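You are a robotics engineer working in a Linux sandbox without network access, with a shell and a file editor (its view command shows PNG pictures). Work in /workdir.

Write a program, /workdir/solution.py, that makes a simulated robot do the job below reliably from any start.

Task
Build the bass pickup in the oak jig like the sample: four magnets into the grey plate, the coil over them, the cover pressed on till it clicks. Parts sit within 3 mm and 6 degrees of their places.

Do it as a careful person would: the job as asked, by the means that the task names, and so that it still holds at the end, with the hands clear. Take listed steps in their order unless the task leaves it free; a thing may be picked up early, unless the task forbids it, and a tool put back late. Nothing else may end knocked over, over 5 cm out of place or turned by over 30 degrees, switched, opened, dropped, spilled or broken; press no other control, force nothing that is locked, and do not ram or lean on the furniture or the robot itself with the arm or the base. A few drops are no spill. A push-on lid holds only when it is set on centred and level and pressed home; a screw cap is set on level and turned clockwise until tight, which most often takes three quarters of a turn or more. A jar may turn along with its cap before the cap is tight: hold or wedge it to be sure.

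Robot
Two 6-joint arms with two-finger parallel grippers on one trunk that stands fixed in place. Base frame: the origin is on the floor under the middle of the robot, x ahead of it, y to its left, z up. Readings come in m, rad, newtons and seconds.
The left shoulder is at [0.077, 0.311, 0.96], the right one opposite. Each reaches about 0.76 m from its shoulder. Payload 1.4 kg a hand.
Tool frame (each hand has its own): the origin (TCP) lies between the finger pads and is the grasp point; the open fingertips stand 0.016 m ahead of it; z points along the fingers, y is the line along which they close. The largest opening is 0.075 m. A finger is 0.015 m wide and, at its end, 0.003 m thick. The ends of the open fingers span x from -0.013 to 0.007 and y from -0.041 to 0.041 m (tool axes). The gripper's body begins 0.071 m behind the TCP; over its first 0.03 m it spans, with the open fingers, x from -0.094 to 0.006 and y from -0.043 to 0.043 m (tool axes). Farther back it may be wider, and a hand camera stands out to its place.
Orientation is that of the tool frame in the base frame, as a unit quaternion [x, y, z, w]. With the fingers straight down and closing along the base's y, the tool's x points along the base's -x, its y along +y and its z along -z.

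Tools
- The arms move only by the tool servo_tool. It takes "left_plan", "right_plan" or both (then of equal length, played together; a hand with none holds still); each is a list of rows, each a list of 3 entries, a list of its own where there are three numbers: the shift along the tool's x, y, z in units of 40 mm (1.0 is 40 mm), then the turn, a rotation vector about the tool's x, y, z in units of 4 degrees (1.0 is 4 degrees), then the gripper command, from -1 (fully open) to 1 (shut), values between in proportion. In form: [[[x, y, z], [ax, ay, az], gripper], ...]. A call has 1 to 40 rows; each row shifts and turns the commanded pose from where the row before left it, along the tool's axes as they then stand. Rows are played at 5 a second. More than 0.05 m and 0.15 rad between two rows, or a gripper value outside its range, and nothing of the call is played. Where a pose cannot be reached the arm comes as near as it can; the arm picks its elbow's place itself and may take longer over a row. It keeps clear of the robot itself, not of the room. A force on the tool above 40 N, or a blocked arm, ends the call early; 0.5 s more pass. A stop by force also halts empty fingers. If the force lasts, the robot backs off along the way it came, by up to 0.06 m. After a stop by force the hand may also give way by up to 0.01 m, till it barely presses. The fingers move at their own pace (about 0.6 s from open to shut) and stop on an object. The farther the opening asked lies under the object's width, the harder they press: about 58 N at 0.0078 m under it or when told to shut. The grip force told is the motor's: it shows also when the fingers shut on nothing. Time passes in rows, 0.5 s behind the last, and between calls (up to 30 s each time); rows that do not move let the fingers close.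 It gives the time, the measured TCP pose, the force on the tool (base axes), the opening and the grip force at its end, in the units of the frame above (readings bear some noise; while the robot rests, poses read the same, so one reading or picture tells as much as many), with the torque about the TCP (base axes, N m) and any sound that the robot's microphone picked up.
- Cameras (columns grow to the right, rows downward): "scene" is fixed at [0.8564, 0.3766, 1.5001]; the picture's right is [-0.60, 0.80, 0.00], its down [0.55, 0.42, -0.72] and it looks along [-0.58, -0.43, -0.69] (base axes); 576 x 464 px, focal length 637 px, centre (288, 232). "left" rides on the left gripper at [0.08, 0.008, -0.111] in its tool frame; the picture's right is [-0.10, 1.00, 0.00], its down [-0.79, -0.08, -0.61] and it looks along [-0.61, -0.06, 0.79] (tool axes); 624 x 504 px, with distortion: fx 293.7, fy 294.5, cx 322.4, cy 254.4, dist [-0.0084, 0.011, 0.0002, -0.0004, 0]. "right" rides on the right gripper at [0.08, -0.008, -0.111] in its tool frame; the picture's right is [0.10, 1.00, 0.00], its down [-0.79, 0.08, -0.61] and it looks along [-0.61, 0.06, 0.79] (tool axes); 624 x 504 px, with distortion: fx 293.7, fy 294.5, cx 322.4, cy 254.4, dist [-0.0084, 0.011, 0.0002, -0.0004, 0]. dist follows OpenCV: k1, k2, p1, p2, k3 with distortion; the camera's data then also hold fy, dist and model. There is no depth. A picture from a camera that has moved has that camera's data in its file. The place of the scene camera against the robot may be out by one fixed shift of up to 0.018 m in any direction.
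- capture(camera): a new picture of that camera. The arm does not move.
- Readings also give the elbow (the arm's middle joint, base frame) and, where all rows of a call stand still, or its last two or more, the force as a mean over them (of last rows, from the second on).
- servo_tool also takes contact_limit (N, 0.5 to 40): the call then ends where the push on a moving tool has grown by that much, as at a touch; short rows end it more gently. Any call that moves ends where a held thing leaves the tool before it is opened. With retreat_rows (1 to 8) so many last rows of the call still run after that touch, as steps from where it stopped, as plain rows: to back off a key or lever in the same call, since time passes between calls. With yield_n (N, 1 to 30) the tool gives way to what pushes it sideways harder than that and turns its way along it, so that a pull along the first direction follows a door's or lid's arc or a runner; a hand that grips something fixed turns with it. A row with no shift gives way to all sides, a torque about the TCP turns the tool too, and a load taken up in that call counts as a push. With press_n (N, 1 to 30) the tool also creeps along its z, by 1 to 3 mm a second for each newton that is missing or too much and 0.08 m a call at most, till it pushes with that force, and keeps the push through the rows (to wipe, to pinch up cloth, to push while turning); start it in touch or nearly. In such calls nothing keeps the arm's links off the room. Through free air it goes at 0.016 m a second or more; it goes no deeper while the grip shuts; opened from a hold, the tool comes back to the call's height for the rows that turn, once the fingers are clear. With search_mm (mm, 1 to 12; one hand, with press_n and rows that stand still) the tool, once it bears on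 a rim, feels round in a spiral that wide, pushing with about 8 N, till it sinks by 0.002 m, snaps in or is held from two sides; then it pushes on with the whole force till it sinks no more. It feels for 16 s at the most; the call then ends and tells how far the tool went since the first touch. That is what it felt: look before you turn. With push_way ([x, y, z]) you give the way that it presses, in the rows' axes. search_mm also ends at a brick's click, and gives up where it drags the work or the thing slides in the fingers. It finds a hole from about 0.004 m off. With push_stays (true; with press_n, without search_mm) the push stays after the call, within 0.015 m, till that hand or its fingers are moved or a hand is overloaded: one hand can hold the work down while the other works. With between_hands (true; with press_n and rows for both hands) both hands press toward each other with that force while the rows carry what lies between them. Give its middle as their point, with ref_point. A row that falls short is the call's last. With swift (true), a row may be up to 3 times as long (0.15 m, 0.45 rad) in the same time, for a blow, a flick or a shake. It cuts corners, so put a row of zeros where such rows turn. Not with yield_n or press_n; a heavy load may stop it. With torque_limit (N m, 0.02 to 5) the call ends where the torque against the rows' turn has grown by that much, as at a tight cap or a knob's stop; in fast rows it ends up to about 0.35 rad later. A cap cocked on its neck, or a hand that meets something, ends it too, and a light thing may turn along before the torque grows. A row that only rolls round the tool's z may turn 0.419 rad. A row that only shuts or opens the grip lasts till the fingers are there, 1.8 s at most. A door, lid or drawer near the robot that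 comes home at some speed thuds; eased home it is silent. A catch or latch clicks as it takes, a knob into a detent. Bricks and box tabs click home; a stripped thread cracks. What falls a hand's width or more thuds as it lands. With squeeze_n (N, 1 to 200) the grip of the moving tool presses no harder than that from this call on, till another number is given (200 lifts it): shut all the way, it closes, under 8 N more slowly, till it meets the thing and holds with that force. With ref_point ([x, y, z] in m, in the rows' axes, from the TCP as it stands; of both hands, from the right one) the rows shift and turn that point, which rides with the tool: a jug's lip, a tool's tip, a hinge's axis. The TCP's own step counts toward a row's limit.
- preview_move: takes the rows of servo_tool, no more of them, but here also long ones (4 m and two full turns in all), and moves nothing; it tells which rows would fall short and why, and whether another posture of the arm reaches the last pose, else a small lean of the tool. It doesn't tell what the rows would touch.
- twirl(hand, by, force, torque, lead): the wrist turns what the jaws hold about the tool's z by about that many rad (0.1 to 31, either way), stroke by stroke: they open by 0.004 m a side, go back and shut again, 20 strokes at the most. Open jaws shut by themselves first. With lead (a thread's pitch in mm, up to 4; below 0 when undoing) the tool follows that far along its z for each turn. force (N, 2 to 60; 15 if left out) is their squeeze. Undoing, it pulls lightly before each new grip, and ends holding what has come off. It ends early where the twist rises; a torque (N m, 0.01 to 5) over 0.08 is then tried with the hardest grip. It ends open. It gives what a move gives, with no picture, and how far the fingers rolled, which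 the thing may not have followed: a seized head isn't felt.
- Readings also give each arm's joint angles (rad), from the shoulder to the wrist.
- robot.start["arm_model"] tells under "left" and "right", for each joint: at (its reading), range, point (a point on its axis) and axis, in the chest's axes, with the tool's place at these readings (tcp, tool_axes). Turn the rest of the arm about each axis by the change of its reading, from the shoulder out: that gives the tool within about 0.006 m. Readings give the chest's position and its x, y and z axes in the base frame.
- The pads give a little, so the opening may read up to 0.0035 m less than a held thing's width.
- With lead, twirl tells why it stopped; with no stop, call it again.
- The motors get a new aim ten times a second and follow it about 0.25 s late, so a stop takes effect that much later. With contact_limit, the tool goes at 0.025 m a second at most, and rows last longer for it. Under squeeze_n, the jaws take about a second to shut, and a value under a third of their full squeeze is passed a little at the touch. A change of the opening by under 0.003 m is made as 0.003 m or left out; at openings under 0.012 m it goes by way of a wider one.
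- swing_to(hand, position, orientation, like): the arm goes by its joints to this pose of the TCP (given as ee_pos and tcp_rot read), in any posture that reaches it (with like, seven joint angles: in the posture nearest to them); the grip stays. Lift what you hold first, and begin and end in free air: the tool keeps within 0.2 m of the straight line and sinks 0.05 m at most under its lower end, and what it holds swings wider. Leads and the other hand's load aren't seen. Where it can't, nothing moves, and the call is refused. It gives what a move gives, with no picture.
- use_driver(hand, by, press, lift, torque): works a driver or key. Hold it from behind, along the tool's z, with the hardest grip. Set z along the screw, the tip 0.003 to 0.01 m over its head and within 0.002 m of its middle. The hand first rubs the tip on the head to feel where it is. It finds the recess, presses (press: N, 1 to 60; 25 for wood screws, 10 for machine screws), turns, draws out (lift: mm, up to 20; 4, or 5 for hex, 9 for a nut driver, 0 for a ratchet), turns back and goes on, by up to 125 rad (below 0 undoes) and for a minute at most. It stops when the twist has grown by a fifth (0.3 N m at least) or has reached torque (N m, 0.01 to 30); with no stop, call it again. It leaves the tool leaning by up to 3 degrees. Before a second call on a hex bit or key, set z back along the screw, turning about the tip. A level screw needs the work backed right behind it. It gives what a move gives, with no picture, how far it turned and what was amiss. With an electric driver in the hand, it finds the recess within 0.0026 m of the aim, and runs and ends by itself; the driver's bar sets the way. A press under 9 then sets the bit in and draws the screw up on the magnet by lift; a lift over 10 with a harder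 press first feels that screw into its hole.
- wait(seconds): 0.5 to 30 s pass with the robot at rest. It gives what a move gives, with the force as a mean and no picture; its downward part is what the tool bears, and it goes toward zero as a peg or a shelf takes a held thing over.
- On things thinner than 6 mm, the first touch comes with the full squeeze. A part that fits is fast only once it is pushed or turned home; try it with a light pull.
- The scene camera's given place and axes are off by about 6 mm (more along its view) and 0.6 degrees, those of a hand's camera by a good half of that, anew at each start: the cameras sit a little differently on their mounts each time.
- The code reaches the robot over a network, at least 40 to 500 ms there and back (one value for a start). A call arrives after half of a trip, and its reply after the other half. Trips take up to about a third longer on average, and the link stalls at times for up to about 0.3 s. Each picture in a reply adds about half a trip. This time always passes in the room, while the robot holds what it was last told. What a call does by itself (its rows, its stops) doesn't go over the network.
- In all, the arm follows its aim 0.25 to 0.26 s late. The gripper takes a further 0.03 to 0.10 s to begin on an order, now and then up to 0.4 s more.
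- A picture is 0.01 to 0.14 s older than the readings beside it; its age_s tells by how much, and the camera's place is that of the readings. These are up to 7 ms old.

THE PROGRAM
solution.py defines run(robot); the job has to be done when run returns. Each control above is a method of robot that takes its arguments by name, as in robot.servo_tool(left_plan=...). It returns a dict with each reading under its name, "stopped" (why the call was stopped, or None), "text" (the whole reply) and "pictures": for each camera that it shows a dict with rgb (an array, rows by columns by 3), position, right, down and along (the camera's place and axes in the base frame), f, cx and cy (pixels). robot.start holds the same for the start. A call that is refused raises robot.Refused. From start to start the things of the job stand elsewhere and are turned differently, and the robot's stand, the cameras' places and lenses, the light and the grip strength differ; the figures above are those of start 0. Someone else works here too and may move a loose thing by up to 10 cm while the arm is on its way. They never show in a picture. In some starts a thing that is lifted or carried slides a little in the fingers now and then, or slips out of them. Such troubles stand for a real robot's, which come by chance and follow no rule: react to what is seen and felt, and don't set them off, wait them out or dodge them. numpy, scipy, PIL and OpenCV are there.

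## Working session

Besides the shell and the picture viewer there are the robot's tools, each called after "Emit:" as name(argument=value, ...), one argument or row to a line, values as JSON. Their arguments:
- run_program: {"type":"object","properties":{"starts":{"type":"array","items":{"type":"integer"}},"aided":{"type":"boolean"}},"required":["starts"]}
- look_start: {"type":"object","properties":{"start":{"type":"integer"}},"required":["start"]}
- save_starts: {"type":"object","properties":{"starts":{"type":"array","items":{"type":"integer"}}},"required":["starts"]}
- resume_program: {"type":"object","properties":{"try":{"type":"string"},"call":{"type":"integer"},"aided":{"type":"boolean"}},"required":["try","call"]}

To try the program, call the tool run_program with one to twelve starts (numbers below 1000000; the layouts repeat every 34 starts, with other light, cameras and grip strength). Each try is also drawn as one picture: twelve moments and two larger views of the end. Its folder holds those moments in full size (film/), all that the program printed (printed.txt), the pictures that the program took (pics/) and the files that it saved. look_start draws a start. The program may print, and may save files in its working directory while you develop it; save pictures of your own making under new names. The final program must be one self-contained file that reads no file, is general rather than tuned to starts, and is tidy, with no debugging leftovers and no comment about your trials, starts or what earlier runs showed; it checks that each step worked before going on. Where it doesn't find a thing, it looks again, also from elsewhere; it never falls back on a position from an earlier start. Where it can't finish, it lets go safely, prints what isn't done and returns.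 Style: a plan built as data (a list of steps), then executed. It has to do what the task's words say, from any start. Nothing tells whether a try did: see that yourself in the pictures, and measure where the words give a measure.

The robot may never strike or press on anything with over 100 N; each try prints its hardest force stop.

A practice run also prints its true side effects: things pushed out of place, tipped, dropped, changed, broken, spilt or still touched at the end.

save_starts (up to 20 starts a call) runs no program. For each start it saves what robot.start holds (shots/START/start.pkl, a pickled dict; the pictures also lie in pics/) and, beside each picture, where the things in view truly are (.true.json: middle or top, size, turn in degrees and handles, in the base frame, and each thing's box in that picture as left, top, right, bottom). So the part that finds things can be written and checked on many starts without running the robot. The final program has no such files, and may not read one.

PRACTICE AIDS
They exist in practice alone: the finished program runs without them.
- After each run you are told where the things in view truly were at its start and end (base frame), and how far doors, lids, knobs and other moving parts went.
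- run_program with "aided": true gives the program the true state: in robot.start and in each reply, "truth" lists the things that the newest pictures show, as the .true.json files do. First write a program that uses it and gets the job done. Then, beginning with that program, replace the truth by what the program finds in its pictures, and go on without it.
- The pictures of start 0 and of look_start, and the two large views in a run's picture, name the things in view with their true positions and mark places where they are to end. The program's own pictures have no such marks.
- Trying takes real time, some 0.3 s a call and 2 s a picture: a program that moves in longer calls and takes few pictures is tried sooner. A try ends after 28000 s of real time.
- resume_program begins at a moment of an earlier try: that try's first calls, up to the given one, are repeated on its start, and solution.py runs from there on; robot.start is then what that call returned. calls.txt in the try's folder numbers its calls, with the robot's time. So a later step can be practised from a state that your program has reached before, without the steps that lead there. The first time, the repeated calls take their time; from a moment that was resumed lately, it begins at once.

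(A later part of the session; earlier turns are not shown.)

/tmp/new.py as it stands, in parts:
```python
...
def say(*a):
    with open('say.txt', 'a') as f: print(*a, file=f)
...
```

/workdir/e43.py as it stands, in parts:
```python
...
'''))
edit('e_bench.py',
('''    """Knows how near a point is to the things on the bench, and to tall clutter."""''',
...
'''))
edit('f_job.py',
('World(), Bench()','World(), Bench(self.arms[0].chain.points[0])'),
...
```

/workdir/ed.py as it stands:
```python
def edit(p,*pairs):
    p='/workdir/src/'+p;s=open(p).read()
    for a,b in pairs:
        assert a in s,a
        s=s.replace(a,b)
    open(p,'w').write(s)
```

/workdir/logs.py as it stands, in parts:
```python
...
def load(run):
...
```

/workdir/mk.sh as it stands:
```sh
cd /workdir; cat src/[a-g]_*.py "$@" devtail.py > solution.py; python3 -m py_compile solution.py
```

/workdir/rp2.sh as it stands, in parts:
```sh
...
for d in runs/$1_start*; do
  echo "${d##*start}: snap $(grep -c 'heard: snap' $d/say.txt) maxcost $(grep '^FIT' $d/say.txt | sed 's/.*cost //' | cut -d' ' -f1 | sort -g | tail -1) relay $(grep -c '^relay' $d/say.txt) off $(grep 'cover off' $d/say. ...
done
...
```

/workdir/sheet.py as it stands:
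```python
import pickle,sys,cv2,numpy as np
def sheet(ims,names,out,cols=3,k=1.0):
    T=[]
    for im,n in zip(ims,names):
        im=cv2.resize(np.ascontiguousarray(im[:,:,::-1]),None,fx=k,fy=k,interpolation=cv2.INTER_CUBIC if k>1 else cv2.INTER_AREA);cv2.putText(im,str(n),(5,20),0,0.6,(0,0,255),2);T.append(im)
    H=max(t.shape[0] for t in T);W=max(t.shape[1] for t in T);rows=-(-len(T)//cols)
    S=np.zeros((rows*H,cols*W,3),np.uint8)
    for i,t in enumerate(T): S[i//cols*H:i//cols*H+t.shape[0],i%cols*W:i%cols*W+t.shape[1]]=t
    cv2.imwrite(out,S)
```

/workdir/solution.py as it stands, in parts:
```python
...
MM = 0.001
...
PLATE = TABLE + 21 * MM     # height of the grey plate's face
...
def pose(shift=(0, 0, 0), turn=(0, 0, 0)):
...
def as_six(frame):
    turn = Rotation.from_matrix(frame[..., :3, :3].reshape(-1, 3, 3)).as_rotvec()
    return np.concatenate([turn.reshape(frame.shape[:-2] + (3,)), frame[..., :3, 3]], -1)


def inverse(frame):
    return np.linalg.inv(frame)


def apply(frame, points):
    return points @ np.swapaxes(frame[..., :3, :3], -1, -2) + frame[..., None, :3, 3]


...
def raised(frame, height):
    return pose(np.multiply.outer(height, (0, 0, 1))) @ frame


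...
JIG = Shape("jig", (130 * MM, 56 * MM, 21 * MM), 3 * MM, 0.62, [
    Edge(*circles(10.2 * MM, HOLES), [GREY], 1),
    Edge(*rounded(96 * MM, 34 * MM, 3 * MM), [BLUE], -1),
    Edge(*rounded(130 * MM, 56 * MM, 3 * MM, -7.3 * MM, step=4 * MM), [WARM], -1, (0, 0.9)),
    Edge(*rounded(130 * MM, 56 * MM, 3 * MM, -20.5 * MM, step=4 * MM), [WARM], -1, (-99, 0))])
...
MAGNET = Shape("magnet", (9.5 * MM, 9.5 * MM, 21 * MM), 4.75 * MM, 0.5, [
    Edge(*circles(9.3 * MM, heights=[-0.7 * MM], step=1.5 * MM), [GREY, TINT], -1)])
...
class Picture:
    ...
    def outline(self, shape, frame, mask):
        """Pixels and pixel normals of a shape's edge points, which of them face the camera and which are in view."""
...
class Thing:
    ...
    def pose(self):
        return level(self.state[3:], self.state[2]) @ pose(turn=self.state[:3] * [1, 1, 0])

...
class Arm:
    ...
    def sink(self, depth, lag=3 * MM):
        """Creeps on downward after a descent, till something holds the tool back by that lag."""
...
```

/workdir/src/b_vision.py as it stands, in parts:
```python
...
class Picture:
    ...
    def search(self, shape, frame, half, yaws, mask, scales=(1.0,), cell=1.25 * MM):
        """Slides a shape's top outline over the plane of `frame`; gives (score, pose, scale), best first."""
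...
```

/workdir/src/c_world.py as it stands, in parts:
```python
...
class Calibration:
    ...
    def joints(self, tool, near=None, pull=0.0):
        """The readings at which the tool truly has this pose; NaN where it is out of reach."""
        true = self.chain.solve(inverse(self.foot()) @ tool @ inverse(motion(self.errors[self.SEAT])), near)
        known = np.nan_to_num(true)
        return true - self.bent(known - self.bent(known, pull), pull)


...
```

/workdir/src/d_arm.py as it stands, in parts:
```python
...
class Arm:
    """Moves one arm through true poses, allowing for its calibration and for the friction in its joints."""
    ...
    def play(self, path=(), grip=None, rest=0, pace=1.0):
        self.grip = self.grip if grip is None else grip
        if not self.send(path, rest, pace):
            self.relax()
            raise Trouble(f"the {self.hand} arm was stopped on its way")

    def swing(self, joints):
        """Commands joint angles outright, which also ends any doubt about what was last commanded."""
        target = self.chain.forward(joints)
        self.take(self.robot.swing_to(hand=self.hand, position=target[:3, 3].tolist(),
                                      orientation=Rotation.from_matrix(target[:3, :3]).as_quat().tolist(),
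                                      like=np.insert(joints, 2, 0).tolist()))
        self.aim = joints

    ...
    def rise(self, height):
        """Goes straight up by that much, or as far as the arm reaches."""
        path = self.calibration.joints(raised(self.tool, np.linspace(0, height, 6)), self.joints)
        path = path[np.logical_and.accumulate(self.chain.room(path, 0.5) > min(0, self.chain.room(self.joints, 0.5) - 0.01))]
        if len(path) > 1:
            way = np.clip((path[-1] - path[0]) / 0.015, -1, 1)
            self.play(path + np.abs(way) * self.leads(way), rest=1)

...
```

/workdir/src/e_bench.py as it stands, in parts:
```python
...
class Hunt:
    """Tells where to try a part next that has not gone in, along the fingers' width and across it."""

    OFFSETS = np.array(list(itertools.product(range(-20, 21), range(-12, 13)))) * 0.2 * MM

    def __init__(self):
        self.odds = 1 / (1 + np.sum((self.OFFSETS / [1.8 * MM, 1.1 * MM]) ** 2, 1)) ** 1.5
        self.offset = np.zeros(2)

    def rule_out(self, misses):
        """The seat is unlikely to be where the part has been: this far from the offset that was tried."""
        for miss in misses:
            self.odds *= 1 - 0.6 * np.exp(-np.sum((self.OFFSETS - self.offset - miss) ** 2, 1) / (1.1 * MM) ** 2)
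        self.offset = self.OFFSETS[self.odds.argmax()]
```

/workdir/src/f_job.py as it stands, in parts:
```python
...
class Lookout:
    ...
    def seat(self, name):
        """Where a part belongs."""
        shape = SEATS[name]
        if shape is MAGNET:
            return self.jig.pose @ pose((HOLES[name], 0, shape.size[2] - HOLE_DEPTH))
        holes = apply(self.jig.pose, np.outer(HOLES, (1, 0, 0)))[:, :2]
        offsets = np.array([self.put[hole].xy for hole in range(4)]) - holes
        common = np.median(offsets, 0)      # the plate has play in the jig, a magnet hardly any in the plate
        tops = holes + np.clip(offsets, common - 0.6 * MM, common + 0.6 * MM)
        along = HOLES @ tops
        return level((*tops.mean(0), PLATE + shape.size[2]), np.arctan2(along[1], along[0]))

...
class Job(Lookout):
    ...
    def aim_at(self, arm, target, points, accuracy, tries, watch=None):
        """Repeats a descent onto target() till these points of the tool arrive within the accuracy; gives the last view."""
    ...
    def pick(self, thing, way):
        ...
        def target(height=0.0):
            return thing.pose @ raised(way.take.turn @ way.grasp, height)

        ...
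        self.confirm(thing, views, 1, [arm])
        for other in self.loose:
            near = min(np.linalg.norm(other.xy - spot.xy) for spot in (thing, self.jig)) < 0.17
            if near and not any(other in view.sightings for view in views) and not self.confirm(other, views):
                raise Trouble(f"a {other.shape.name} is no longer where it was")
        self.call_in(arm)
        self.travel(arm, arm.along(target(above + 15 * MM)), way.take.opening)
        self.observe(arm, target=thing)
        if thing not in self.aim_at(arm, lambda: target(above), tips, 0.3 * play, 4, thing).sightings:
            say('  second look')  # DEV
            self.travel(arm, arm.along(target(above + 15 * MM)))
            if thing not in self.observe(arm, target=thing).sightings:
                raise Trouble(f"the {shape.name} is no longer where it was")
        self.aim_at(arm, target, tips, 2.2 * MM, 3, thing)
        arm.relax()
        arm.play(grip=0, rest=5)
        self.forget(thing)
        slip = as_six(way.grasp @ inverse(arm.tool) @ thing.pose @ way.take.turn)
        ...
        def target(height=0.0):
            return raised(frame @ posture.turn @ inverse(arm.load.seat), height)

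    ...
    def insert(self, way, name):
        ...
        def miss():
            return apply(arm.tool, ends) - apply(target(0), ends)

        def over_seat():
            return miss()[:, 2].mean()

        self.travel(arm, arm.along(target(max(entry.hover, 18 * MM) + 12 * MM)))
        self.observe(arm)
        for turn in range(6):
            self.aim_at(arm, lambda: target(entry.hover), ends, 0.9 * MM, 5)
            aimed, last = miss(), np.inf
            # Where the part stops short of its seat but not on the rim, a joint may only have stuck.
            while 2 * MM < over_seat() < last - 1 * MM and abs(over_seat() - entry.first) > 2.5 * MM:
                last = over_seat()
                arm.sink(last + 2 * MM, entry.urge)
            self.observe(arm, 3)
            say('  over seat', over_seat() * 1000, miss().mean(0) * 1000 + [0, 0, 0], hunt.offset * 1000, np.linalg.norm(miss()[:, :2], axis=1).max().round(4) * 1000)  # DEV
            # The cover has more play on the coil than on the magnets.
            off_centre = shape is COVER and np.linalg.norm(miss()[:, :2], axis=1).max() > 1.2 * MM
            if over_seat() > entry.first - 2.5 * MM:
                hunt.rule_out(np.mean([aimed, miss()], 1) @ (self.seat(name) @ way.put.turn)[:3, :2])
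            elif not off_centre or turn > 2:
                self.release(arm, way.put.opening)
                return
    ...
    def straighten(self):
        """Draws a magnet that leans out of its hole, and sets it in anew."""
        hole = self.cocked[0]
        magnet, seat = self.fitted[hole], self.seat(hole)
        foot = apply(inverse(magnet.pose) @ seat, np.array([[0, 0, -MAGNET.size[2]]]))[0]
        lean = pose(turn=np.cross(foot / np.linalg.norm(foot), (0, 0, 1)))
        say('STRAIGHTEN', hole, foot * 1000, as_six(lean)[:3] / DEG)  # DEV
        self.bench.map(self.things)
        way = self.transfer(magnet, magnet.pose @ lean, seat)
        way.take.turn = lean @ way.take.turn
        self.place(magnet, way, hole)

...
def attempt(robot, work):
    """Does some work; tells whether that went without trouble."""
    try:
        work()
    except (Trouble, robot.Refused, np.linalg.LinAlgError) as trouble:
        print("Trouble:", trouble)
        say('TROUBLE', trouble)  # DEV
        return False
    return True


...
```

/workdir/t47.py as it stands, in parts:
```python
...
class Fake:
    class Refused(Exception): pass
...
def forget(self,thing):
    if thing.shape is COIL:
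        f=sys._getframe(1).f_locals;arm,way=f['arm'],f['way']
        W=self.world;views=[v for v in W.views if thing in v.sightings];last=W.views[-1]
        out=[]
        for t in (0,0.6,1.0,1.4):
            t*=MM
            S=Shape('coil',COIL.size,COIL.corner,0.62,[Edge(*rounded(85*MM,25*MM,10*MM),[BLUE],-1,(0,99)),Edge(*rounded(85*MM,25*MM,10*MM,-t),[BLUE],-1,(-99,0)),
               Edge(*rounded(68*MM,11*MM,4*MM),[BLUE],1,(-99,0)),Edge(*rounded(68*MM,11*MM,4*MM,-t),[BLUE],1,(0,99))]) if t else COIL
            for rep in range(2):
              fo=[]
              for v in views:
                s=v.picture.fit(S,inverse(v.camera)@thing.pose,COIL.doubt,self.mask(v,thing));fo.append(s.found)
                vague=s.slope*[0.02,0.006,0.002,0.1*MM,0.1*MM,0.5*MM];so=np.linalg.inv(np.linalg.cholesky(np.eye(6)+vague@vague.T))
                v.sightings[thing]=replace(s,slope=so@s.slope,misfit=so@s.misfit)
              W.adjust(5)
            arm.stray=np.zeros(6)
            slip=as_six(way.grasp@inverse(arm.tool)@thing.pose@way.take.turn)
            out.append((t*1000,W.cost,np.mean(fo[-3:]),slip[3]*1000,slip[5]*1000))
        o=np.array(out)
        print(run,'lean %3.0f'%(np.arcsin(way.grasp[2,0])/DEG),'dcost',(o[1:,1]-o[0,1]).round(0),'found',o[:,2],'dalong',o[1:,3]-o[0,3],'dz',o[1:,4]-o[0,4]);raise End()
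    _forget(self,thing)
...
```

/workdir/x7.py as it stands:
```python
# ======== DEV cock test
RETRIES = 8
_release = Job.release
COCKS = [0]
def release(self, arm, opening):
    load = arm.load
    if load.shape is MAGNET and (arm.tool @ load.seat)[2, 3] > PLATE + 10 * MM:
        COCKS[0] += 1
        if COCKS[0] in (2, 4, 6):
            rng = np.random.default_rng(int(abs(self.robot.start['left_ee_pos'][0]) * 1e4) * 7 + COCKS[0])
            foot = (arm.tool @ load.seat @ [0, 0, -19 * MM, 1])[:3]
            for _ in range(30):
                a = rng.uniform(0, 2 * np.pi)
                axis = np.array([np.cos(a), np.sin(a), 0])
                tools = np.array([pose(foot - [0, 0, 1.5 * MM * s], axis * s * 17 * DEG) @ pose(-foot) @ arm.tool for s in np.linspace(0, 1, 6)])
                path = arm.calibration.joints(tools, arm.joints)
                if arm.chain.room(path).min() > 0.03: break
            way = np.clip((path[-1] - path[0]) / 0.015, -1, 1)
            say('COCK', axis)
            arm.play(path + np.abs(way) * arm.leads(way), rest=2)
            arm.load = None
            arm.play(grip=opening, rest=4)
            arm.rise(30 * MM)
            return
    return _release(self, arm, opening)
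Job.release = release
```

```bash
cd /workdir && sed -i 's/COIL.doubt/np.array([0.015]*3+[2*MM]*3)/' t47.py && ls runs | grep -E '^(040|042|043|047_start342)' | OMP_NUM_THREADS=1 OPENBLAS_NUM_THREADS=1 timeout 575 xargs -P 2 -n 1 python3 t47.py > a.txt 2>&1; grep -v '^ ' a.txt | sort -k3 -g | tail -30
```

```text
<function run at 0x7f005e851580> lean   5 dcost [17. 29. 43.] found [0.97 0.97 0.97 0.96] dalong [-0.01 -0.01 -0.  ] dz [0.14 0.21 0.26]
<function run at 0x7f018f069620> lean -25 dcost [12. 15. 16.] found [0.93 0.98 0.98 0.95] dalong [-0.    0.03  0.1 ] dz [0.17 0.21 0.22]
<function run at 0x7f18beb91760> lean -40 dcost [ 5. 10. 19.] found [0.91 0.98 0.96 0.95] dalong [0.14 0.29 0.52] dz [0.25 0.3  0.33]
<function run at 0x7f2d6ff396c0> lean  30 dcost [-1. -0.  2.] found [0.98 0.99 0.99 0.99] dalong [-0.01 -0.01 -0.02] dz [0.23 0.4  0.57]
<function run at 0x7f38e3da1800> lean -15 dcost [13. 17. 21.] found [0.96 1.   1.   0.97] dalong [0.06 0.08 0.15] dz [0.31 0.39 0.4 ]
<function run at 0x7f3c0c795760> lean -20 dcost [11. 16. 23.] found [0.94 0.99 0.98 0.95] dalong [0.03 0.08 0.2 ] dz [0.22 0.25 0.26]
<function run at 0x7f3d4b55d940> lean -40 dcost [21. 28. 30.] found [0.94 0.97 0.98 0.94] dalong [-0.15 -0.13 -0.02] dz [0.12 0.15 0.16]
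<function run at 0x7f42f7485800> lean -35 dcost [13. 18. 25.] found [0.98 0.98 0.93 0.92] dalong [-0.12 -0.05 -0.01] dz [0.17 0.21 0.22]
<function run at 0x7f4ea0b01940> lean -35 dcost [14. 18. 30.] found [0.96 0.97 0.96 0.96] dalong [-0.14 -0.06  0.02] dz [0.12 0.14 0.16]
<function run at 0x7f60464996c0> lean -35 dcost [8. 9. 7.] found [0.95 0.97 0.98 0.95] dalong [-0.05  0.    0.14] dz [0.21 0.25 0.23]
<function run at 0x7f72024dd4e0> lean -30 dcost [ 8. 11. 11.] found [0.97 0.97 0.97 0.93] dalong [-0.07 -0.02  0.18] dz [0.18 0.21 0.2 ]
<function run at 0x7f9665569800> lean  30 dcost [21. 31. 39.] found [1.   1.   1.   0.99] dalong [-0.02 -0.02 -0.  ] dz [0.18 0.29 0.36]
<function run at 0x7fb17aeed760> lean -15 dcost [17. 25. 32.] found [0.98 0.98 0.96 0.92] dalong [-0.01  0.03  0.1 ] dz [0.13 0.19 0.22]
<function run at 0x7fcafa4c1d00> lean -35 dcost [23. 35. 48.] found [0.91 0.97 0.97 0.95] dalong [-0.13 -0.11 -0.  ] dz [0.15 0.22 0.26]
<function run at 0x7fd21a1e5620> lean   0 dcost [11. 17. 25.] found [0.98 0.98 0.98 0.95] dalong [-0.04 -0.05 -0.05] dz [0.15 0.21 0.24]
<function run at 0x7fdd9cce19e0> lean   5 dcost [ 5.  9. 10.] found [0.88 0.9  0.92 0.91] dalong [-0.04 -0.05 -0.05] dz [0.24 0.37 0.49]
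<function run at 0x7fe19def9760> lean -40 dcost [21. 46. 90.] found [0.99 0.95 0.94 0.91] dalong [0.05 0.09 0.15] dz [0.04 0.07 0.09]
<function run at 0x7fef0d0e18a0> lean -40 dcost [13. 18. 24.] found [0.95 0.97 0.98 0.95] dalong [-0.62 -0.5  -0.25] dz [0.06 0.1  0.12]
a coil is no longer where it was
a cover is no longer where it was
the magnet does not go in
```

```bash
cd /workdir && cp solution.py /tmp/keep.py && cp old/sol_047.py solution.py && cat > t48.py <<'E'
from sheet import sheet
ims=[]
for v in (LAST[-3],LAST[-1]):
    k=3;im=cv2.resize(v.picture.rgb[0:260,170:460],None,fx=k,fy=k,interpolation=cv2.INTER_CUBIC)
    mask=job.mask(v,job.jig,job.working.load)
    for fr,col in ((inverse(v.camera)@job.jig.pose,(255,0,0)),(v.sightings[job.jig].pose,(0,255,0))):
        px,ac,fa,vis=v.picture.outline(JIG,fr,mask)
        for p in px[vis]: cv2.circle(im,tuple(np.round((p-[170,0]+0.5)*k-0.5).astype(int).tolist()),1,col,-1)
    ims.append(im);print(as_six(inverse(v.sightings[job.jig].pose)@inverse(v.camera)@job.jig.pose)*1000,v.stray*1000)
sheet(ims,['a','b'],'/workdir/view/a.png',2,1)
E
RP=A python3 replay.py 047_start342 234 t48.py; cp /tmp/keep.py solution.py
```

```text
log ends
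cpu 48.0
[-43.26   0.32   0.92   0.35  -0.03   0.66] [-0.29  0.34 -0.13 -0.02 -0.08 -0.34]
[-38.18   0.22   0.36   0.39  -0.1    0.63] [-0.4   0.37  0.11  0.09  0.15 -0.42]
```

View /workdir/view/a.png

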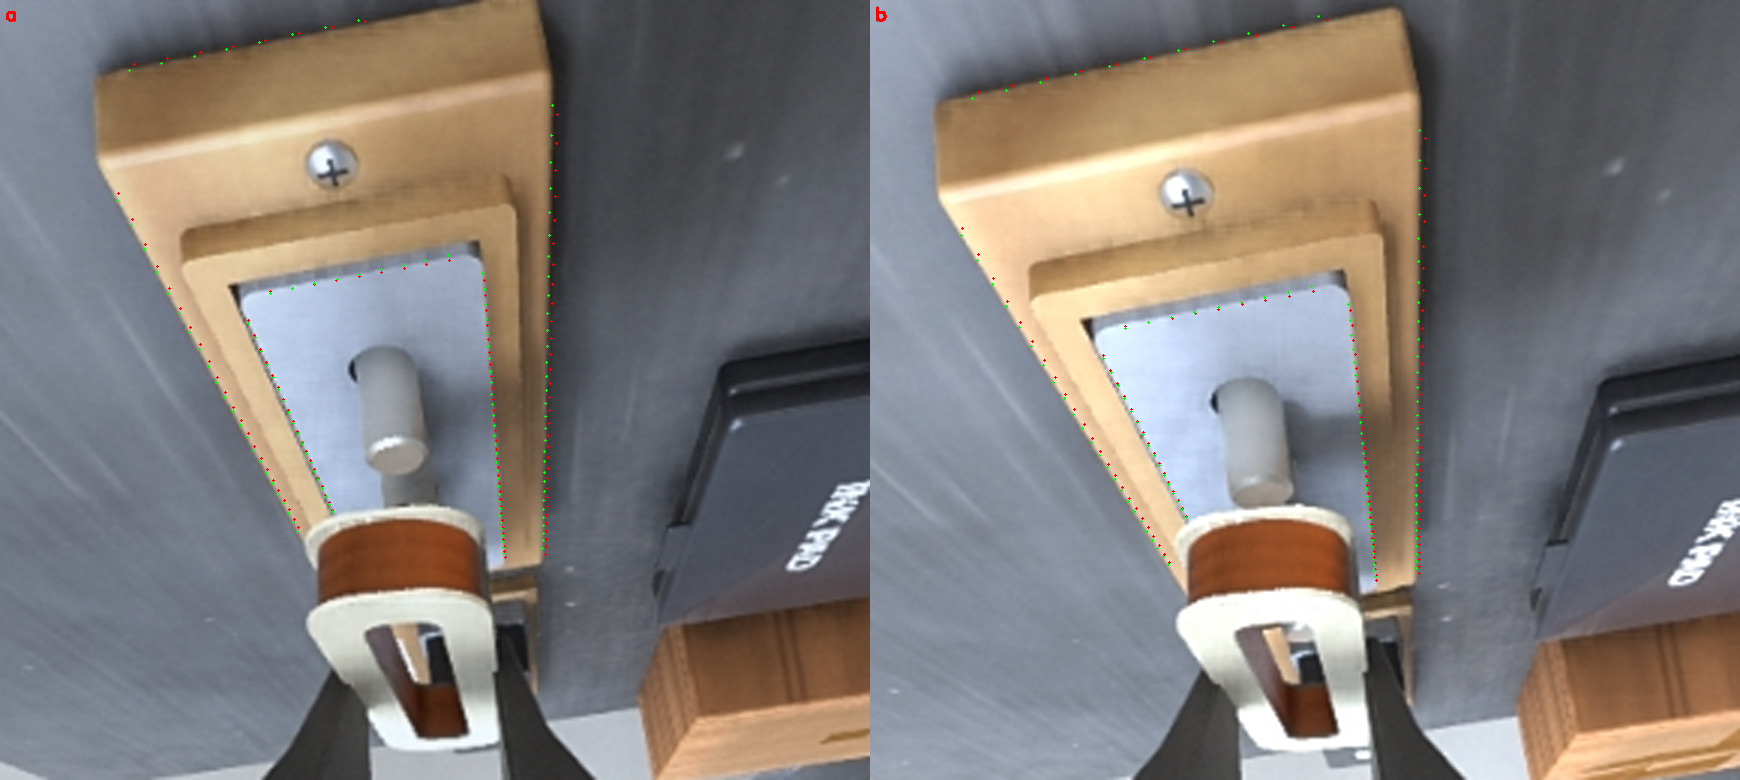

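```bash
cd /workdir && cat > t49.py <<'E'
import sys,glob,re,os,pickle,numpy as np,logs
np.set_printoptions(precision=1,suppress=True,linewidth=200)
FIRST=dict(magnet=5,coil=15.5,cover=12);T=[]
for pre in sys.argv[1:]:
  for d in sorted(glob.glob('runs/%s_*'%pre)):
    if not os.path.exists(d+'/log.stream') or not os.path.exists(d+'/say.txt'): continue
    st,L=logs.load(d[5:])
    if 'truth' not in st: continue
    plate=None;cur=None;state=None
    def off():
        ts=[t for t in cur if state['part'] in t['name'] and 'sample' not in t['name'] and t['centre'][2]>0.8275]
        if not ts: return np.array([np.nan]*2)
        t=max(ts,key=lambda t:t['centre'][2]);a=np.radians(plate['yaw']);u=np.array([np.cos(a),np.sin(a)]);o=(np.array(t['centre'][:2])-plate['centre'][:2])*1000
        if state['part']=='magnet': o=o-u*(np.round((o@u+28.5)/19)*19-28.5)
        y=np.radians(state['yaw']);return np.array([[np.cos(y),np.sin(y)],[-np.sin(y),np.cos(y)]])@o
    for l in open(d+'/say.txt'):
        m=re.match(r'   #(\d+) capture',l)
        if m:
            cur=L[int(m.group(1))-1][2].get('truth',[])
            for t in cur:
                if t['name']=='grey bobbin plate': plate=t
        if l.startswith('FIT'):
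            w=l.split();state=dict(run=d[5:],part=w[1],lean=float(re.search(r'lean (\S+)',l).group(1)),yaw=float(re.search(r'yaws \S+ (\S+)',l).group(1)),n=0,id=len(T))
        if l.startswith(('STEP','relay')): state=None
        if not state: continue
        if l.startswith('  aim'): aimed=off();est=np.array([float(x) for x in re.search(r'\[([^]]*)\]',l).group(1).split()])
        if l.startswith('  over seat'):
            h=float(l.split()[2]);fin=np.array([float(x) for x in re.search(r'\[([^]]*)\]',l).group(1).split()])
            y=np.radians(state['yaw']);R=np.array([[np.cos(y),np.sin(y)],[-np.sin(y),np.cos(y)]])
            T.append(dict(state,h=h-FIRST[state['part']],aimed=aimed,end=off(),drift=R@(fin-est)[:2]));state['n']+=1
pickle.dump(T,open('t49.pkl','wb'))
for part in FIRST:
    R=[t for t in T if t['part']==part];h=np.array([t['h'] for t in R])
    print(part,len(R),'in',(h<-2.5).sum(),'rim',((h>=-2.5)&(h<3.5)).sum(),'air',(h>=3.5).sum(),'rim heights',np.percentile(h[(h>=-2.5)&(h<3.5)],[0,10,50,90,100]),'air',np.sort(h[h>=3.5]))
    A=np.abs(np.array([t['aimed'] for t in R]));ok=h<-2.5;use=h<3.5
    for j,(lo,hi) in enumerate(((0,0.6),(0.6,1.4),(1.4,9))):
        print('   across %.1f-%.1f:'%(lo,hi),' '.join('along%d %d/%d'%(k,(ok&m).sum(),m.sum()) for k in range(4) for m in [use&(A[:,1]>=lo)&(A[:,1]<hi)&(np.minimum(np.round(A[:,0]),3)==k)]))
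    D=np.array([t['drift'] for t in R if -2.5<=t['h']<3.5]);print('   drift at rim rms',np.sqrt((D**2).mean(0)))
E
python3 t49.py 036 037 040 042 043 045 047
```

```text
magnet 262 in 172 rim 90 air 0 rim heights [-1.9 -1.3 -0.3  0.5  3.4] air []
   across 0.0-0.6: along0 86/100 along1 17/36 along2 4/11 along3 0/6
   across 0.6-1.4: along0 22/29 along1 36/48 along2 7/22 along3 0/3
   across 1.4-9.0: along0 0/0 along1 0/4 along2 0/1 along3 0/2
   drift at rim rms [1.  0.8]
coil 75 in 41 rim 24 air 10 rim heights [-2.4 -0.7  1.9  2.6  3.2] air [ 4.   5.3  6.1  7.8  7.9  8.   8.9  9.8 10.  10.7]
   across 0.0-0.6: along0 8/8 along1 10/16 along2 3/7 along3 0/3
   across 0.6-1.4: along0 9/9 along1 8/11 along2 2/8 along3 0/1
   across 1.4-9.0: along0 0/0 along1 1/1 along2 0/0 along3 0/1
   drift at rim rms [0.6 1.1]
cover 84 in 53 rim 27 air 4 rim heights [-1.7 -0.8  0.6  2.   3.4] air [4.4 4.6 4.6 5.5]
   across 0.0-0.6: along0 8/9 along1 13/16 along2 3/4 along3 0/1
   across 0.6-1.4: along0 8/16 along1 10/13 along2 4/7 along3 0/1
   across 1.4-9.0: along0 1/1 along1 5/8 along2 1/2 along3 0/2
   drift at rim rms [1.1 0.7]
```

```bash
cd /workdir && cat > t50.py <<'E'
import numpy as np,itertools,cv2
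O=np.array(list(itertools.product(range(-20,21),range(-12,13))))*0.2
class Old:
    def __init__(s): s.odds=1/(1+np.sum((O/[1.8,1.1])**2,1))**1.5;s.offset=np.zeros(2)
    def rule_out(s,ms):
        for m in ms: s.odds*=1-0.6*np.exp(-np.sum((O-s.offset-m)**2,1)/1.1**2)
        s.offset=O[s.odds.argmax()]
def new(prior,play,k,blur):
    K=np.exp(-np.sum(((O[:,None]-O)/blur)**2,-1)) if blur else None
    class N:
        def __init__(s): s.odds=1/(1+np.sum((O/prior)**2,1))**1.5;s.offset=np.zeros(2)
        def rule_out(s,ms):
            for m,kk in zip(ms,k): s.odds*=1-kk*np.exp(-np.sum(((O-s.offset-m)/play)**2,1)**1.5)
            s.offset=O[(K@s.odds if blur else s.odds).argmax()]
    return N
def sim(H,cap,n=2500,bias=0):
    r=np.random.default_rng(1);T=[]
    for _ in range(n):
        e=r.standard_t(4,2)*[0.8,0.4]+[bias,0];h=H();Z=r.normal(size=(12,3,2));U=r.random((12,2))
        for t in range(12):
            a=Z[t,0]*0.35;d=Z[t,1]*[0.8,0.7];c=h.offset+a+(0.3+0.7*U[t,0])*d+e
            if U[t,1]<0.97/(1+np.exp((np.linalg.norm(c/cap)-1)/0.1)): break
            h.rule_out([a+Z[t,2]*0.2,a+d+Z[t,2]*0.3])
        T.append(t+1)
    T=np.array(T);return 'first %.2f mean %.2f >3 %.3f >6 %.3f'%((T==1).mean(),T.mean(),(T>3).mean(),(T>6).mean())
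for name,H in (('old',Old),('a',new([1.8,1.1],[1.7,1.4],(.5,.7),0)),('b',new([1.8,1.0],[1.7,1.4],(.5,.7),1.2)),('c',new([1.8,0.8],[1.7,1.4],(.6,.6),0)),('d',new([2.0,0.7],[1.7,1.5],(.7,.7),0)),('e',new([1.8,0.8],[1.7,1.5],(.7,.7),1.0)),('f',new([1.6,0.7],[1.7,1.5],(.5,.8),1.0))):
    print(name,'|',sim(H,[1.8,1.5]),'|',sim(H,[1.8,1.5],1200,1.2),'|',sim(H,[1.5,1.2],1200))
E
timeout 570 python3 t50.py
```

```text
old | first 0.73 mean 1.62 >3 0.071 >6 0.022 | first 0.57 mean 2.22 >3 0.155 >6 0.058 | first 0.63 mean 2.04 >3 0.133 >6 0.052
a | first 0.73 mean 1.65 >3 0.072 >6 0.031 | first 0.57 mean 2.10 >3 0.143 >6 0.048 | first 0.63 mean 2.12 >3 0.140 >6 0.062
b | first 0.73 mean 1.64 >3 0.073 >6 0.026 | first 0.57 mean 2.07 >3 0.138 >6 0.042 | first 0.63 mean 2.10 >3 0.137 >6 0.059
c | first 0.73 mean 1.64 >3 0.076 >6 0.026 | first 0.57 mean 2.03 >3 0.133 >6 0.037 | first 0.63 mean 2.11 >3 0.143 >6 0.056
d | first 0.73 mean 1.72 >3 0.092 >6 0.031 | first 0.57 mean 2.06 >3 0.120 >6 0.043 | first 0.63 mean 2.34 >3 0.166 >6 0.083
e | first 0.73 mean 1.68 >3 0.084 >6 0.027 | first 0.57 mean 2.01 >3 0.117 >6 0.037 | first 0.63 mean 2.27 >3 0.164 >6 0.077
f | first 0.73 mean 1.65 >3 0.076 >6 0.028 | first 0.57 mean 2.07 >3 0.129 >6 0.043 | first 0.63 mean 2.12 >3 0.138 >6 0.062
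```

```bash
cd /workdir && cat > e44.py <<'E'
from ed import edit
edit('e_bench.py',
('[1.8 * MM, 1.1 * MM]','[1.8 * MM, 0.8 * MM]'),
('''            self.odds *= 1 - 0.6 * np.exp(-np.sum((self.OFFSETS - self.offset - miss) ** 2, 1) / (1.1 * MM) ** 2)
''','''            self.odds *= 1 - 0.6 * np.exp(-np.linalg.norm((self.OFFSETS - self.offset - miss) / self.CATCH, axis=1) ** 3)
'''),
('''* 0.2 * MM

''','''* 0.2 * MM
    CATCH = np.array([1.7, 1.4]) * MM       # from how far off a part still slides into its seat

'''))
edit('f_job.py',
('''            aimed, last = miss(), np.inf
''','''            aimed, patience = miss(), 3
'''),
('''            while 2 * MM < over_seat() < last - 1 * MM and abs(over_seat() - entry.first) > 2.5 * MM:
                last = over_seat()
                arm.sink(last + 2 * MM, entry.urge)
''','''            while patience > 0 and (height := over_seat()) > 2 * MM and abs(height - entry.first) > 2.5 * MM:
                arm.sink(height + 2 * MM, entry.urge)
                if over_seat() > height - 1 * MM:
                    patience = patience - 1 if height > entry.first + 4.5 * MM else 0
'''),
('''        if thing not in self.aim_at(arm, lambda: target(above), tips, 0.3 * play, 4, thing).sightings:
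''','''        view = self.aim_at(arm, lambda: target(above), tips, 0.3 * play, 4, thing)
        if thing in self.loose and thing not in view.sightings:
'''),
('''        foot = apply(inverse(magnet.pose) @ seat, np.array([[0, 0, -MAGNET.size[2]]]))[0]
        lean = pose(turn=np.cross(foot / np.linalg.norm(foot), (0, 0, 1)))
        say('STRAIGHTEN', hole, foot * 1000,''','''        rim = (inverse(magnet.pose) @ raised(seat, PLATE - seat[2, 3]))[:3, 3]
        lean = pose(turn=np.cross(rim / np.linalg.norm(rim), (0, 0, 1)))
        say('STRAIGHTEN', hole, rim * 1000,'''))
E
python3 e44.py && sed -i 's/COCKS\[0\] in (2, 4, 6)/COCKS[0] in (2, 4, 6)/; s/s \* 17 \* DEG/s * 19 * DEG/' x7.py && sh mk.sh x7.py && cp solution.py old/sol_048.py
```

```text
(no output)
```

Emit:
run_program(
  starts=[324,342,325,326],
  aided=true,
)

```text
start 324: the program ran to its end; ended at 833 s after 378 calls; force stops 0; side effects: none; picture: runs/048_start324/film.png
truly, at the start (base frame, m): copper coil middle [0.472, 0.182, 0.806], turned -83.0 degrees; rod magnet middle [0.45, -0.054, 0.81], turned -29.0 degrees; rod magnet middle [0.504, 0.106, 0.81], turned -156.0 degrees; rod magnet middle [0.495, -0.054, 0.81], turned 174.0 degrees; rod magnet middle [0.494, -0.099, 0.81], turned 129.0 degrees; black pickup cover middle [0.491, -0.266, 0.808], turned 125.0 degrees; mounted sample pickup middle [0.58, -0.25, 0.814], turned -90.0 degrees
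truly, at the end (base frame, m): copper coil middle [0.472, 0.182, 0.806], turned -83.0 degrees; rod magnet middle [0.586, -0.09, 0.826], turned 35.0 degrees; rod magnet middle [0.504, 0.106, 0.81], turned -156.0 degrees; rod magnet middle [0.585, -0.071, 0.826], turned -166.0 degrees; rod magnet middle [0.593, -0.107, 0.831], turned -99.0 degrees; black pickup cover middle [0.491, -0.266, 0.808], turned 125.0 degrees
truly, parts that move: ink pad lid turns from 0 (shut) to 115 (open) degrees: -0 at the start, -0 to -0 on the way, -0 at the end
Trouble: after the magnet went in, not all parts show in their seats
Trouble: neither arm can bring the magnet to the jig
Trouble: neither arm can bring the magnet to the jig
Trouble: neither arm can bring the magnet to the jig
Trouble: neither arm can bring the magnet to the jig
Trouble: neither arm can bring the magnet to the jig
Trouble: neither arm can bring the magnet to the jig
Trouble: neither arm can bring the magnet to the jig
Trouble: neither arm can bring the magnet to the jig
Trouble: neither arm can bring the magnet to the jig
Not done: stand a leaning magnet upright; set magnet 4 into the plate; lay the coil over the magnets; set the cover on; centre the cover; press the cover till it clicks

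start 342: the program ran to its end; ended at 767 s after 391 calls; force stops 0; side effects: none; picture: runs/048_start342/film.png
truly, at the start (base frame, m): copper coil middle [0.556, 0.178, 0.806], turned 14.0 degrees; rod magnet middle [0.484, 0.166, 0.81], turned -90.0 degrees; rod magnet middle [0.422, 0.052, 0.81], turned 74.0 degrees; rod magnet middle [0.396, -0.105, 0.81], turned 89.0 degrees; rod magnet middle [0.419, -0.047, 0.81], turned -42.0 degrees; black pickup cover middle [0.413, 0.147, 0.808], turned 40.0 degrees; mounted sample pickup middle [0.53, -0.15, 0.814], turned -90.0 degrees; grey bobbin plate middle [0.535, 0.0, 0.817], turned -90.0 degrees; ink pad lid middle [0.635, -0.065, 0.814], turned to -0.0 degrees (shut 0.0, open 115.0); black ink pad middle [0.637, -0.065, 0.806], turned -90.0 degrees
truly, at the end (base frame, m): copper coil middle [0.535, -0.001, 0.827], turned -91.0 degrees; rod magnet middle [0.535, -0.028, 0.826], turned -60.0 degrees; rod magnet middle [0.536, 0.028, 0.826], turned 45.0 degrees; rod magnet middle [0.535, -0.009, 0.826], turned -180.0 degrees; rod magnet middle [0.535, 0.01, 0.826], turned 46.0 degrees; black pickup cover middle [0.536, 0.0, 0.829], turned 89.0 degrees
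truly, parts that move: ink pad lid turns from 0 (shut) to 115 (open) degrees: -0 at the start, -0 to -0 on the way, -0 at the end

start 325: the program ran to its end; ended at 659 s after 342 calls; force stops 0; side effects: none; picture: runs/048_start325/film.png
truly, at the start (base frame, m): copper coil middle [0.471, 0.108, 0.806], turned -102.0 degrees; rod magnet middle [0.482, -0.026, 0.81], turned 161.0 degrees; rod magnet middle [0.401, -0.03, 0.81], turned 174.0 degrees; rod magnet middle [0.434, 0.025, 0.81], turned 127.0 degrees; rod magnet middle [0.392, -0.102, 0.81], turned 75.0 degrees; black pickup cover middle [0.345, -0.155, 0.808], turned -80.0 degrees; grey bobbin plate middle [0.485, -0.1, 0.817], turned -90.0 degrees; mounted sample pickup middle [0.48, -0.25, 0.814], turned -90.0 degrees; ink pad lid middle [0.585, -0.165, 0.814], turned to -0.0 degrees (shut 0.0, open 115.0); black ink pad middle [0.587, -0.165, 0.806], turned -90.0 degrees; rubber stamp middle [0.6, -0.06, 0.839], turned -90.0 degrees
truly, at the end (base frame, m): copper coil middle [0.484, -0.1, 0.827], turned -90.0 degrees; rod magnet middle [0.484, -0.072, 0.826], turned 154.0 degrees; rod magnet middle [0.484, -0.109, 0.826], turned -153.0 degrees; rod magnet middle [0.484, -0.091, 0.826], turned 178.0 degrees; rod magnet middle [0.484, -0.129, 0.826], turned 77.0 degrees; black pickup cover middle [0.485, -0.1, 0.829], turned -90.0 degrees; mounted sample pickup middle [0.48, -0.25, 0.814], turned -90.0 degrees
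truly, parts that move: ink pad lid turns from 0 (shut) to 115 (open) degrees: -0 at the start, -0 to -0 on the way, -0 at the end; control plate tone knob turns from 0 (shut) to 300 (open) degrees: 0 at the start, 0 to 0 on the way, 0 at the end

start 326: the program ran to its end; ended at 763 s after 489 calls; force stops 0; side effects: none; picture: runs/048_start326/film.png
truly, at the start (base frame, m): copper coil middle [0.5, -0.058, 0.806], turned 70.0 degrees; rod magnet middle [0.418, 0.06, 0.81], turned -41.0 degrees; rod magnet middle [0.507, 0.139, 0.81], turned 88.0 degrees; rod magnet middle [0.498, 0.058, 0.81], turned -79.0 degrees; rod magnet middle [0.436, -0.196, 0.81], turned -30.0 degrees; black pickup cover middle [0.416, -0.043, 0.808], turned -91.0 degrees; grey bobbin plate middle [0.585, -0.1, 0.817], turned -90.0 degrees; mounted sample pickup middle [0.58, -0.25, 0.814], turned -90.0 degrees; ink pad lid middle [0.685, -0.165, 0.814], turned to -0.0 degrees (shut 0.0, open 115.0)
truly, at the end (base frame, m): copper coil middle [0.585, -0.1, 0.827], turned 90.0 degrees; rod magnet middle [0.585, -0.109, 0.826], turned -85.0 degrees; rod magnet middle [0.586, -0.128, 0.826], turned 106.0 degrees; rod magnet middle [0.586, -0.09, 0.826], turned -21.0 degrees; rod magnet middle [0.586, -0.071, 0.826], turned -12.0 degrees; black pickup cover middle [0.585, -0.1, 0.829], turned -91.0 degrees
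truly, parts that move: ink pad lid turns from 0 (shut) to 115 (open) degrees: -0 at the start, -0 to -0 on the way, -0 at the end
```

```bash
cd /workdir && for s in 324 342 325 326; do echo == $s; grep -E '^(COCK|STRAIGHTEN|TROUBLE|FIT|  over seat)|TRUE.*magnet [^m]*t[1-9][0-9]' runs/048_start$s/say.txt | sed 's/\(\.[0-9][0-9]\)[0-9]*/\1/g' | cut -c1-110 | awk '/over seat/{o=o" "$3;next}{if(o)print "   tries"o;o="";print}END{print "   tries"o}' | head -26; done
```

```text
== 324
FIT magnet 3 right cost 0.59 -0.12 -0.06 lean -30 yaws 0 21 tilt 0 0 0.02 0.02
   tries 4.66 0.07
FIT magnet 2 right cost 0.84 -0.12 0.10 lean -40 yaws -0 72 tilt 0 0 0.02 0.02
   tries 0.13
COCK [ 0.75 -0.66  0.  ]
     TRUE magnet [584, -92, 827] y43 t17
STRAIGHTEN 2 [  3.39  -2.15 -16.  ] [ -7.47 -11.79   0.  ]
FIT magnet 2 right cost 1.43 -0.08 0.82 lean -35 yaws 72 62 tilt -3 0 0.02 0.02
   tries 4.26 4.02 3.99 -0.09
FIT magnet 1 right cost 0.85 -0.10 0.79 lean 30 yaws 130 -98 tilt 0 0 0.02 0.02
   tries -0.50
COCK [0.97 0.24 0.  ]
TROUBLE after the magnet went in, not all parts show in their seats
STRAIGHTEN 1 [ -0.52   9.59 -16.  ] [29.45  1.59  0.  ]
TROUBLE neither arm can bring the magnet to the jig
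STRAIGHTEN 1 [ -0.75   9.64 -16.  ] [29.55  2.29  0.  ]
TROUBLE neither arm can bring the magnet to the jig
STRAIGHTEN 1 [ -0.66   9.51 -16.  ] [29.26  2.04  0.  ]
TROUBLE neither arm can bring the magnet to the jig
STRAIGHTEN 1 [ -0.61   9.63 -16.  ] [29.52  1.86  0.  ]
TROUBLE neither arm can bring the magnet to the jig
STRAIGHTEN 1 [ -0.63   9.63 -16.  ] [29.52  1.94  0.  ]
TROUBLE neither arm can bring the magnet to the jig
STRAIGHTEN 1 [ -0.71   9.62 -16.  ] [29.51  2.17  0.  ]
TROUBLE neither arm can bring the magnet to the jig
STRAIGHTEN 1 [ -6.28  12.02 -16.  ] [32.84 17.15  0.  ]
== 342
FIT magnet 3 left cost 0.35 -0.12 -0.10 lean -30 yaws 0 -31 tilt 0 0 0.02 0.02
   tries 0.61
FIT magnet 2 right cost 0.87 -0.12 -0.07 lean -40 yaws 0 79 tilt 0 0 0.02 0.02
   tries -0.42
COCK [-0.96 -0.27  0.  ]
     TRUE magnet [535, 11, 827] y36 t18 magnet [536, 28, 826] y43 t0 plate [535, -1, 817] y-90 t0
STRAIGHTEN 2 [ -4.59  -1.47 -16.  ] [-5.04 15.74  0.  ]
FIT magnet 2 right cost 0.95 0.27 -0.07 lean -40 yaws 68 79 tilt -10 0 0.02 0.02
   tries 0.43
FIT magnet 1 right cost 0.64 -0.12 0.06 lean -35 yaws 0 79 tilt 0 0 0.02 0.02
   tries 0.21
COCK [1.   0.07 0.  ]
     TRUE magnet [536, -12, 827] y169 t19 magnet [536, 10, 826] y46 t0 magnet [536, 29, 826] y43 t0
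STRAIGHTEN 1 [  5.15   0.73 -16.  ] [  2.48 -17.54   0.  ]
FIT magnet 1 right cost 0.72 -0.04 0.08 lean -35 yaws 68 79 tilt 8 0 0.02 0.02
   tries 0.73
FIT magnet 0 right cost 1.14 0.58 -0.09 lean -40 yaws 50 79 tilt 0 0 0.02 0.02
   tries 0.61
COCK [-0.99 -0.11  0.  ]
FIT coil coil left cost 1.47 -0.06 0.48 lean -40 yaws 13 -91 tilt 0 4 0.03 0.03
   tries 1.25
FIT cover cover right cost 1.21 -0.12 0.27 lean -40 yaws 39 88 tilt 0 -4 0.04 0.04
   tries 2.04
== 325
FIT magnet 0 right cost 0.05 -0.11 -0.07 lean 10 yaws 130 132 tilt 0 0 0.02 0.02
   tries 0.04
FIT magnet 1 right cost -0.00 -0.11 -0.06 lean -10 yaws 40 82 tilt 0 0 0.02 0.02
   tries 1.21
COCK [-0.2  -0.98  0.  ]
     TRUE magnet [483, -109, 827] y-143 t16 magnet [485, -129, 826] y77 t0
STRAIGHTEN 1 [ -0.32  -3.89 -16.  ] [-13.52   1.12   0.  ]
FIT magnet 1 right cost -0.00 -0.12 -0.05 lean -10 yaws 92 83 tilt -13 0 0.02 0.02
   tries -0.31
FIT magnet 2 right cost 0.10 -0.07 -0.06 lean -15 yaws 40 93 tilt 0 0 0.02 0.02
   tries -0.08
COCK [-0.97 -0.22  0.  ]
FIT magnet 3 right cost 2.27 1.51 -0.09 lean -20 yaws 90 82 tilt 0 0 0.02 0.02
   tries -0.40
FIT coil coil right cost 0.75 0.25 -0.09 lean -35 yaws 80 92 tilt 0 0 0.03 0.03
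   tries 1.07
FIT cover cover right cost 0.06 -0.11 -0.00 lean 30 yaws -78 -88 tilt 0 0 0.04 0.04
   tries 1.52
== 326
FIT magnet 3 right cost 0.67 -0.12 0.03 lean -30 yaws 0 21 tilt 0 0 0.02 0.02
   tries -0.23
FIT magnet 2 right cost 0.85 -0.12 0.11 lean -40 yaws 10 71 tilt 0 0 0.02 0.02
   tries -0.76
COCK [ 1.   -0.08  0.  ]
     TRUE magnet [586, -71, 826] y-9 t0 magnet [586, -92, 827] y-17 t19
STRAIGHTEN 2 [  4.85   0.12 -16.  ] [  0.41 -16.63   0.  ]
FIT magnet 2 right cost 1.45 -0.06 0.82 lean -35 yaws 70 61 tilt 6 0 0.02 0.02
   tries -0.41
FIT magnet 1 right cost 0.66 -0.07 0.58 lean 30 yaws -60 -99 tilt 0 0 0.02 0.02
   tries -0.05
COCK [-0.08 -1.    0.  ]
     TRUE magnet [583, -109, 827] y-82 t18 magnet [586, -71, 826] y-9 t0
STRAIGHTEN 1 [ -1.05  -5.18 -16.  ] [-17.6    3.58   0.  ]
FIT magnet 1 right cost 0.68 -0.03 0.56 lean 30 yaws -90 -99 tilt 17 0 0.02 0.02
   tries 5.33 0.37
FIT magnet 0 right cost 1.32 0.55 0.11 lean -40 yaws 40 71 tilt 0 0 0.02 0.02
   tries 0.87
COCK [-0.81 -0.59  0.  ]
     TRUE magnet [584, -127, 827] y117 t16 magnet [586, -109, 826] y-87 t0 magnet [586, -71, 826] y-9 t0
STRAIGHTEN 0 [ -3.54  -2.99 -16.  ] [-10.28  12.18   0.  ]
FIT magnet 0 right cost 0.40 0.03 0.24 lean 30 yaws -90 -99 tilt 10 0 0.02 0.02
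   tries -0.48
FIT coil coil right cost 2.51 -0.05 1.72 lean -40 yaws 70 91 tilt 0 -8 0.03 0.03
   tries 16.04 19.97 6.96
FIT cover cover right cost 2.45 1.27 1.43 lean 30 yaws -90 -90 tilt 0 8 0.04 0.04
```

```bash
cd /workdir && cat > e45.py <<'E'
from ed import edit
edit('f_job.py',
('''        offsets = np.array([self.put[hole].xy for hole in range(4)]) - holes
''','''        offsets = np.array([self.put[hole].xy if hole in self.put else holes[hole] for hole in range(4)]) - holes
'''),
('robot.Refused, np.linalg.LinAlgError)','robot.Refused, ValueError)'))
E
python3 e45.py && cat > x8.py <<'E'
# ======== DEV relax test
def run(robot):
    arm = Arm(robot, 'right')
    q = np.array([-0.127, -0.396, 2.52, 0.981, 1.297, 0.323])
    for start, end in ((q + [0, 0.3, -0.3, 0, 0, 0.6], q + [0, 0, 0, 0, 0, -1.2]),) * 2:
        arm.swing(start)
        try: arm.play([q + [0, 0, 0, 0, 0, 0.4], end], rest=1)
        except Trouble as e: print('trouble', e, arm.joints.round(2), arm.aim.round(2))
    arm.rise(30 * MM); print('ok', arm.joints.round(2))
E
sh mk.sh x8.py
```

```text
(no output)
```

Emit:
run_program(
  starts=[342],
  aided=true,
)

```text
start 342: the program ran to its end; ended at 11 s after 7 calls; force stops 0; side effects: none; picture: runs/049_start342/film.png
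truly, at the start (base frame, m): copper coil middle [0.556, 0.178, 0.806], turned 14.0 degrees; rod magnet middle [0.484, 0.166, 0.81], turned -90.0 degrees; rod magnet middle [0.422, 0.052, 0.81], turned 74.0 degrees; rod magnet middle [0.396, -0.105, 0.81], turned 89.0 degrees; rod magnet middle [0.419, -0.047, 0.81], turned -42.0 degrees; black pickup cover middle [0.413, 0.147, 0.808], turned 40.0 degrees; mounted sample pickup middle [0.53, -0.15, 0.814], turned -90.0 degrees; grey bobbin plate middle [0.535, 0.0, 0.817], turned -90.0 degrees; ink pad lid middle [0.635, -0.065, 0.814], turned to -0.0 degrees (shut 0.0, open 115.0); black ink pad middle [0.637, -0.065, 0.806], turned -90.0 degrees
truly, at the end (base frame, m): copper coil middle [0.556, 0.178, 0.806], turned 14.0 degrees; rod magnet middle [0.484, 0.166, 0.81], turned -90.0 degrees; rod magnet middle [0.422, 0.052, 0.81], turned 74.0 degrees; rod magnet middle [0.396, -0.105, 0.81], turned 89.0 degrees; rod magnet middle [0.419, -0.047, 0.81], turned -42.0 degrees; black pickup cover middle [0.413, 0.147, 0.808], turned 40.0 degrees; mounted sample pickup middle [0.53, -0.15, 0.814], turned -90.0 degrees; grey bobbin plate middle [0.535, 0.0, 0.817], turned -90.0 degrees
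truly, parts that move: ink pad lid turns from 0 (shut) to 115 (open) degrees: -0 at the start, -0 to -0 on the way, -0 at the end
trouble the right arm was stopped on its way [-0.13 -0.39  2.52  0.98  1.3   0.34] [-0.13 -0.39  2.52  0.98  1.3   0.34]
trouble the right arm was stopped on its way [-0.12 -0.39  2.51  0.98  1.3   0.34] [-0.12 -0.39  2.51  0.98  1.3   0.34]
ok [-0.13 -0.43  2.41  1.12  1.3   0.34]
```

```bash
cd /workdir && cut -c1-230 runs/049_start342/say.txt | tail -14
```

```text
   #1 t=1.4 swing r 0  [0.2863, -0.25, 0.9196] F [5.3, 0.8, 1.8] op 0.0751 0.0 
   #2 t=3.5 servo r 18  [0.1938, -0.2585, 0.8948] F [0.2, 1.9, 1.6] op 0.0751 0.1  right hand out of reach, approached as far as the arm can: row 7 (row 7: the arm
   #3 t=4.4 swing r 0  [0.1939, -0.2585, 0.8949] F [-0.2, 1.1, -0.5] op 0.0751 0.0 
   #4 t=5.6 swing r 0  [0.2807, -0.25, 0.9178] F [-6.9, 0.8, -2.7] op 0.0751 0.1 
   #5 t=7.7 servo r 18  [0.1944, -0.2575, 0.8949] F [2.6, -1.1, 0.5] op 0.0751 0.0  right hand out of reach, approached as far as the arm can: row 7 (row 7: the arm
   #6 t=8.6 swing r 0  [0.1945, -0.2577, 0.8949] F [-0.2, -0.3, -1.2] op 0.0751 0.1 
   #7 t=10.7 servo r 7  [0.1935, -0.2578, 0.9247] F [0.1, -0.5, -2.2] op 0.0751 0.0 
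```

```bash
cd /workdir && cat >> x8.py <<'E'
_swing = Arm.swing
N = [0]
def swing(self, joints):
    N[0] += 1
    if N[0] in (2, 5): raise self.robot.Refused('fake')
    _swing(self, joints)
Arm.swing = swing
E
sh mk.sh x8.py
```

```text
(no output)
```

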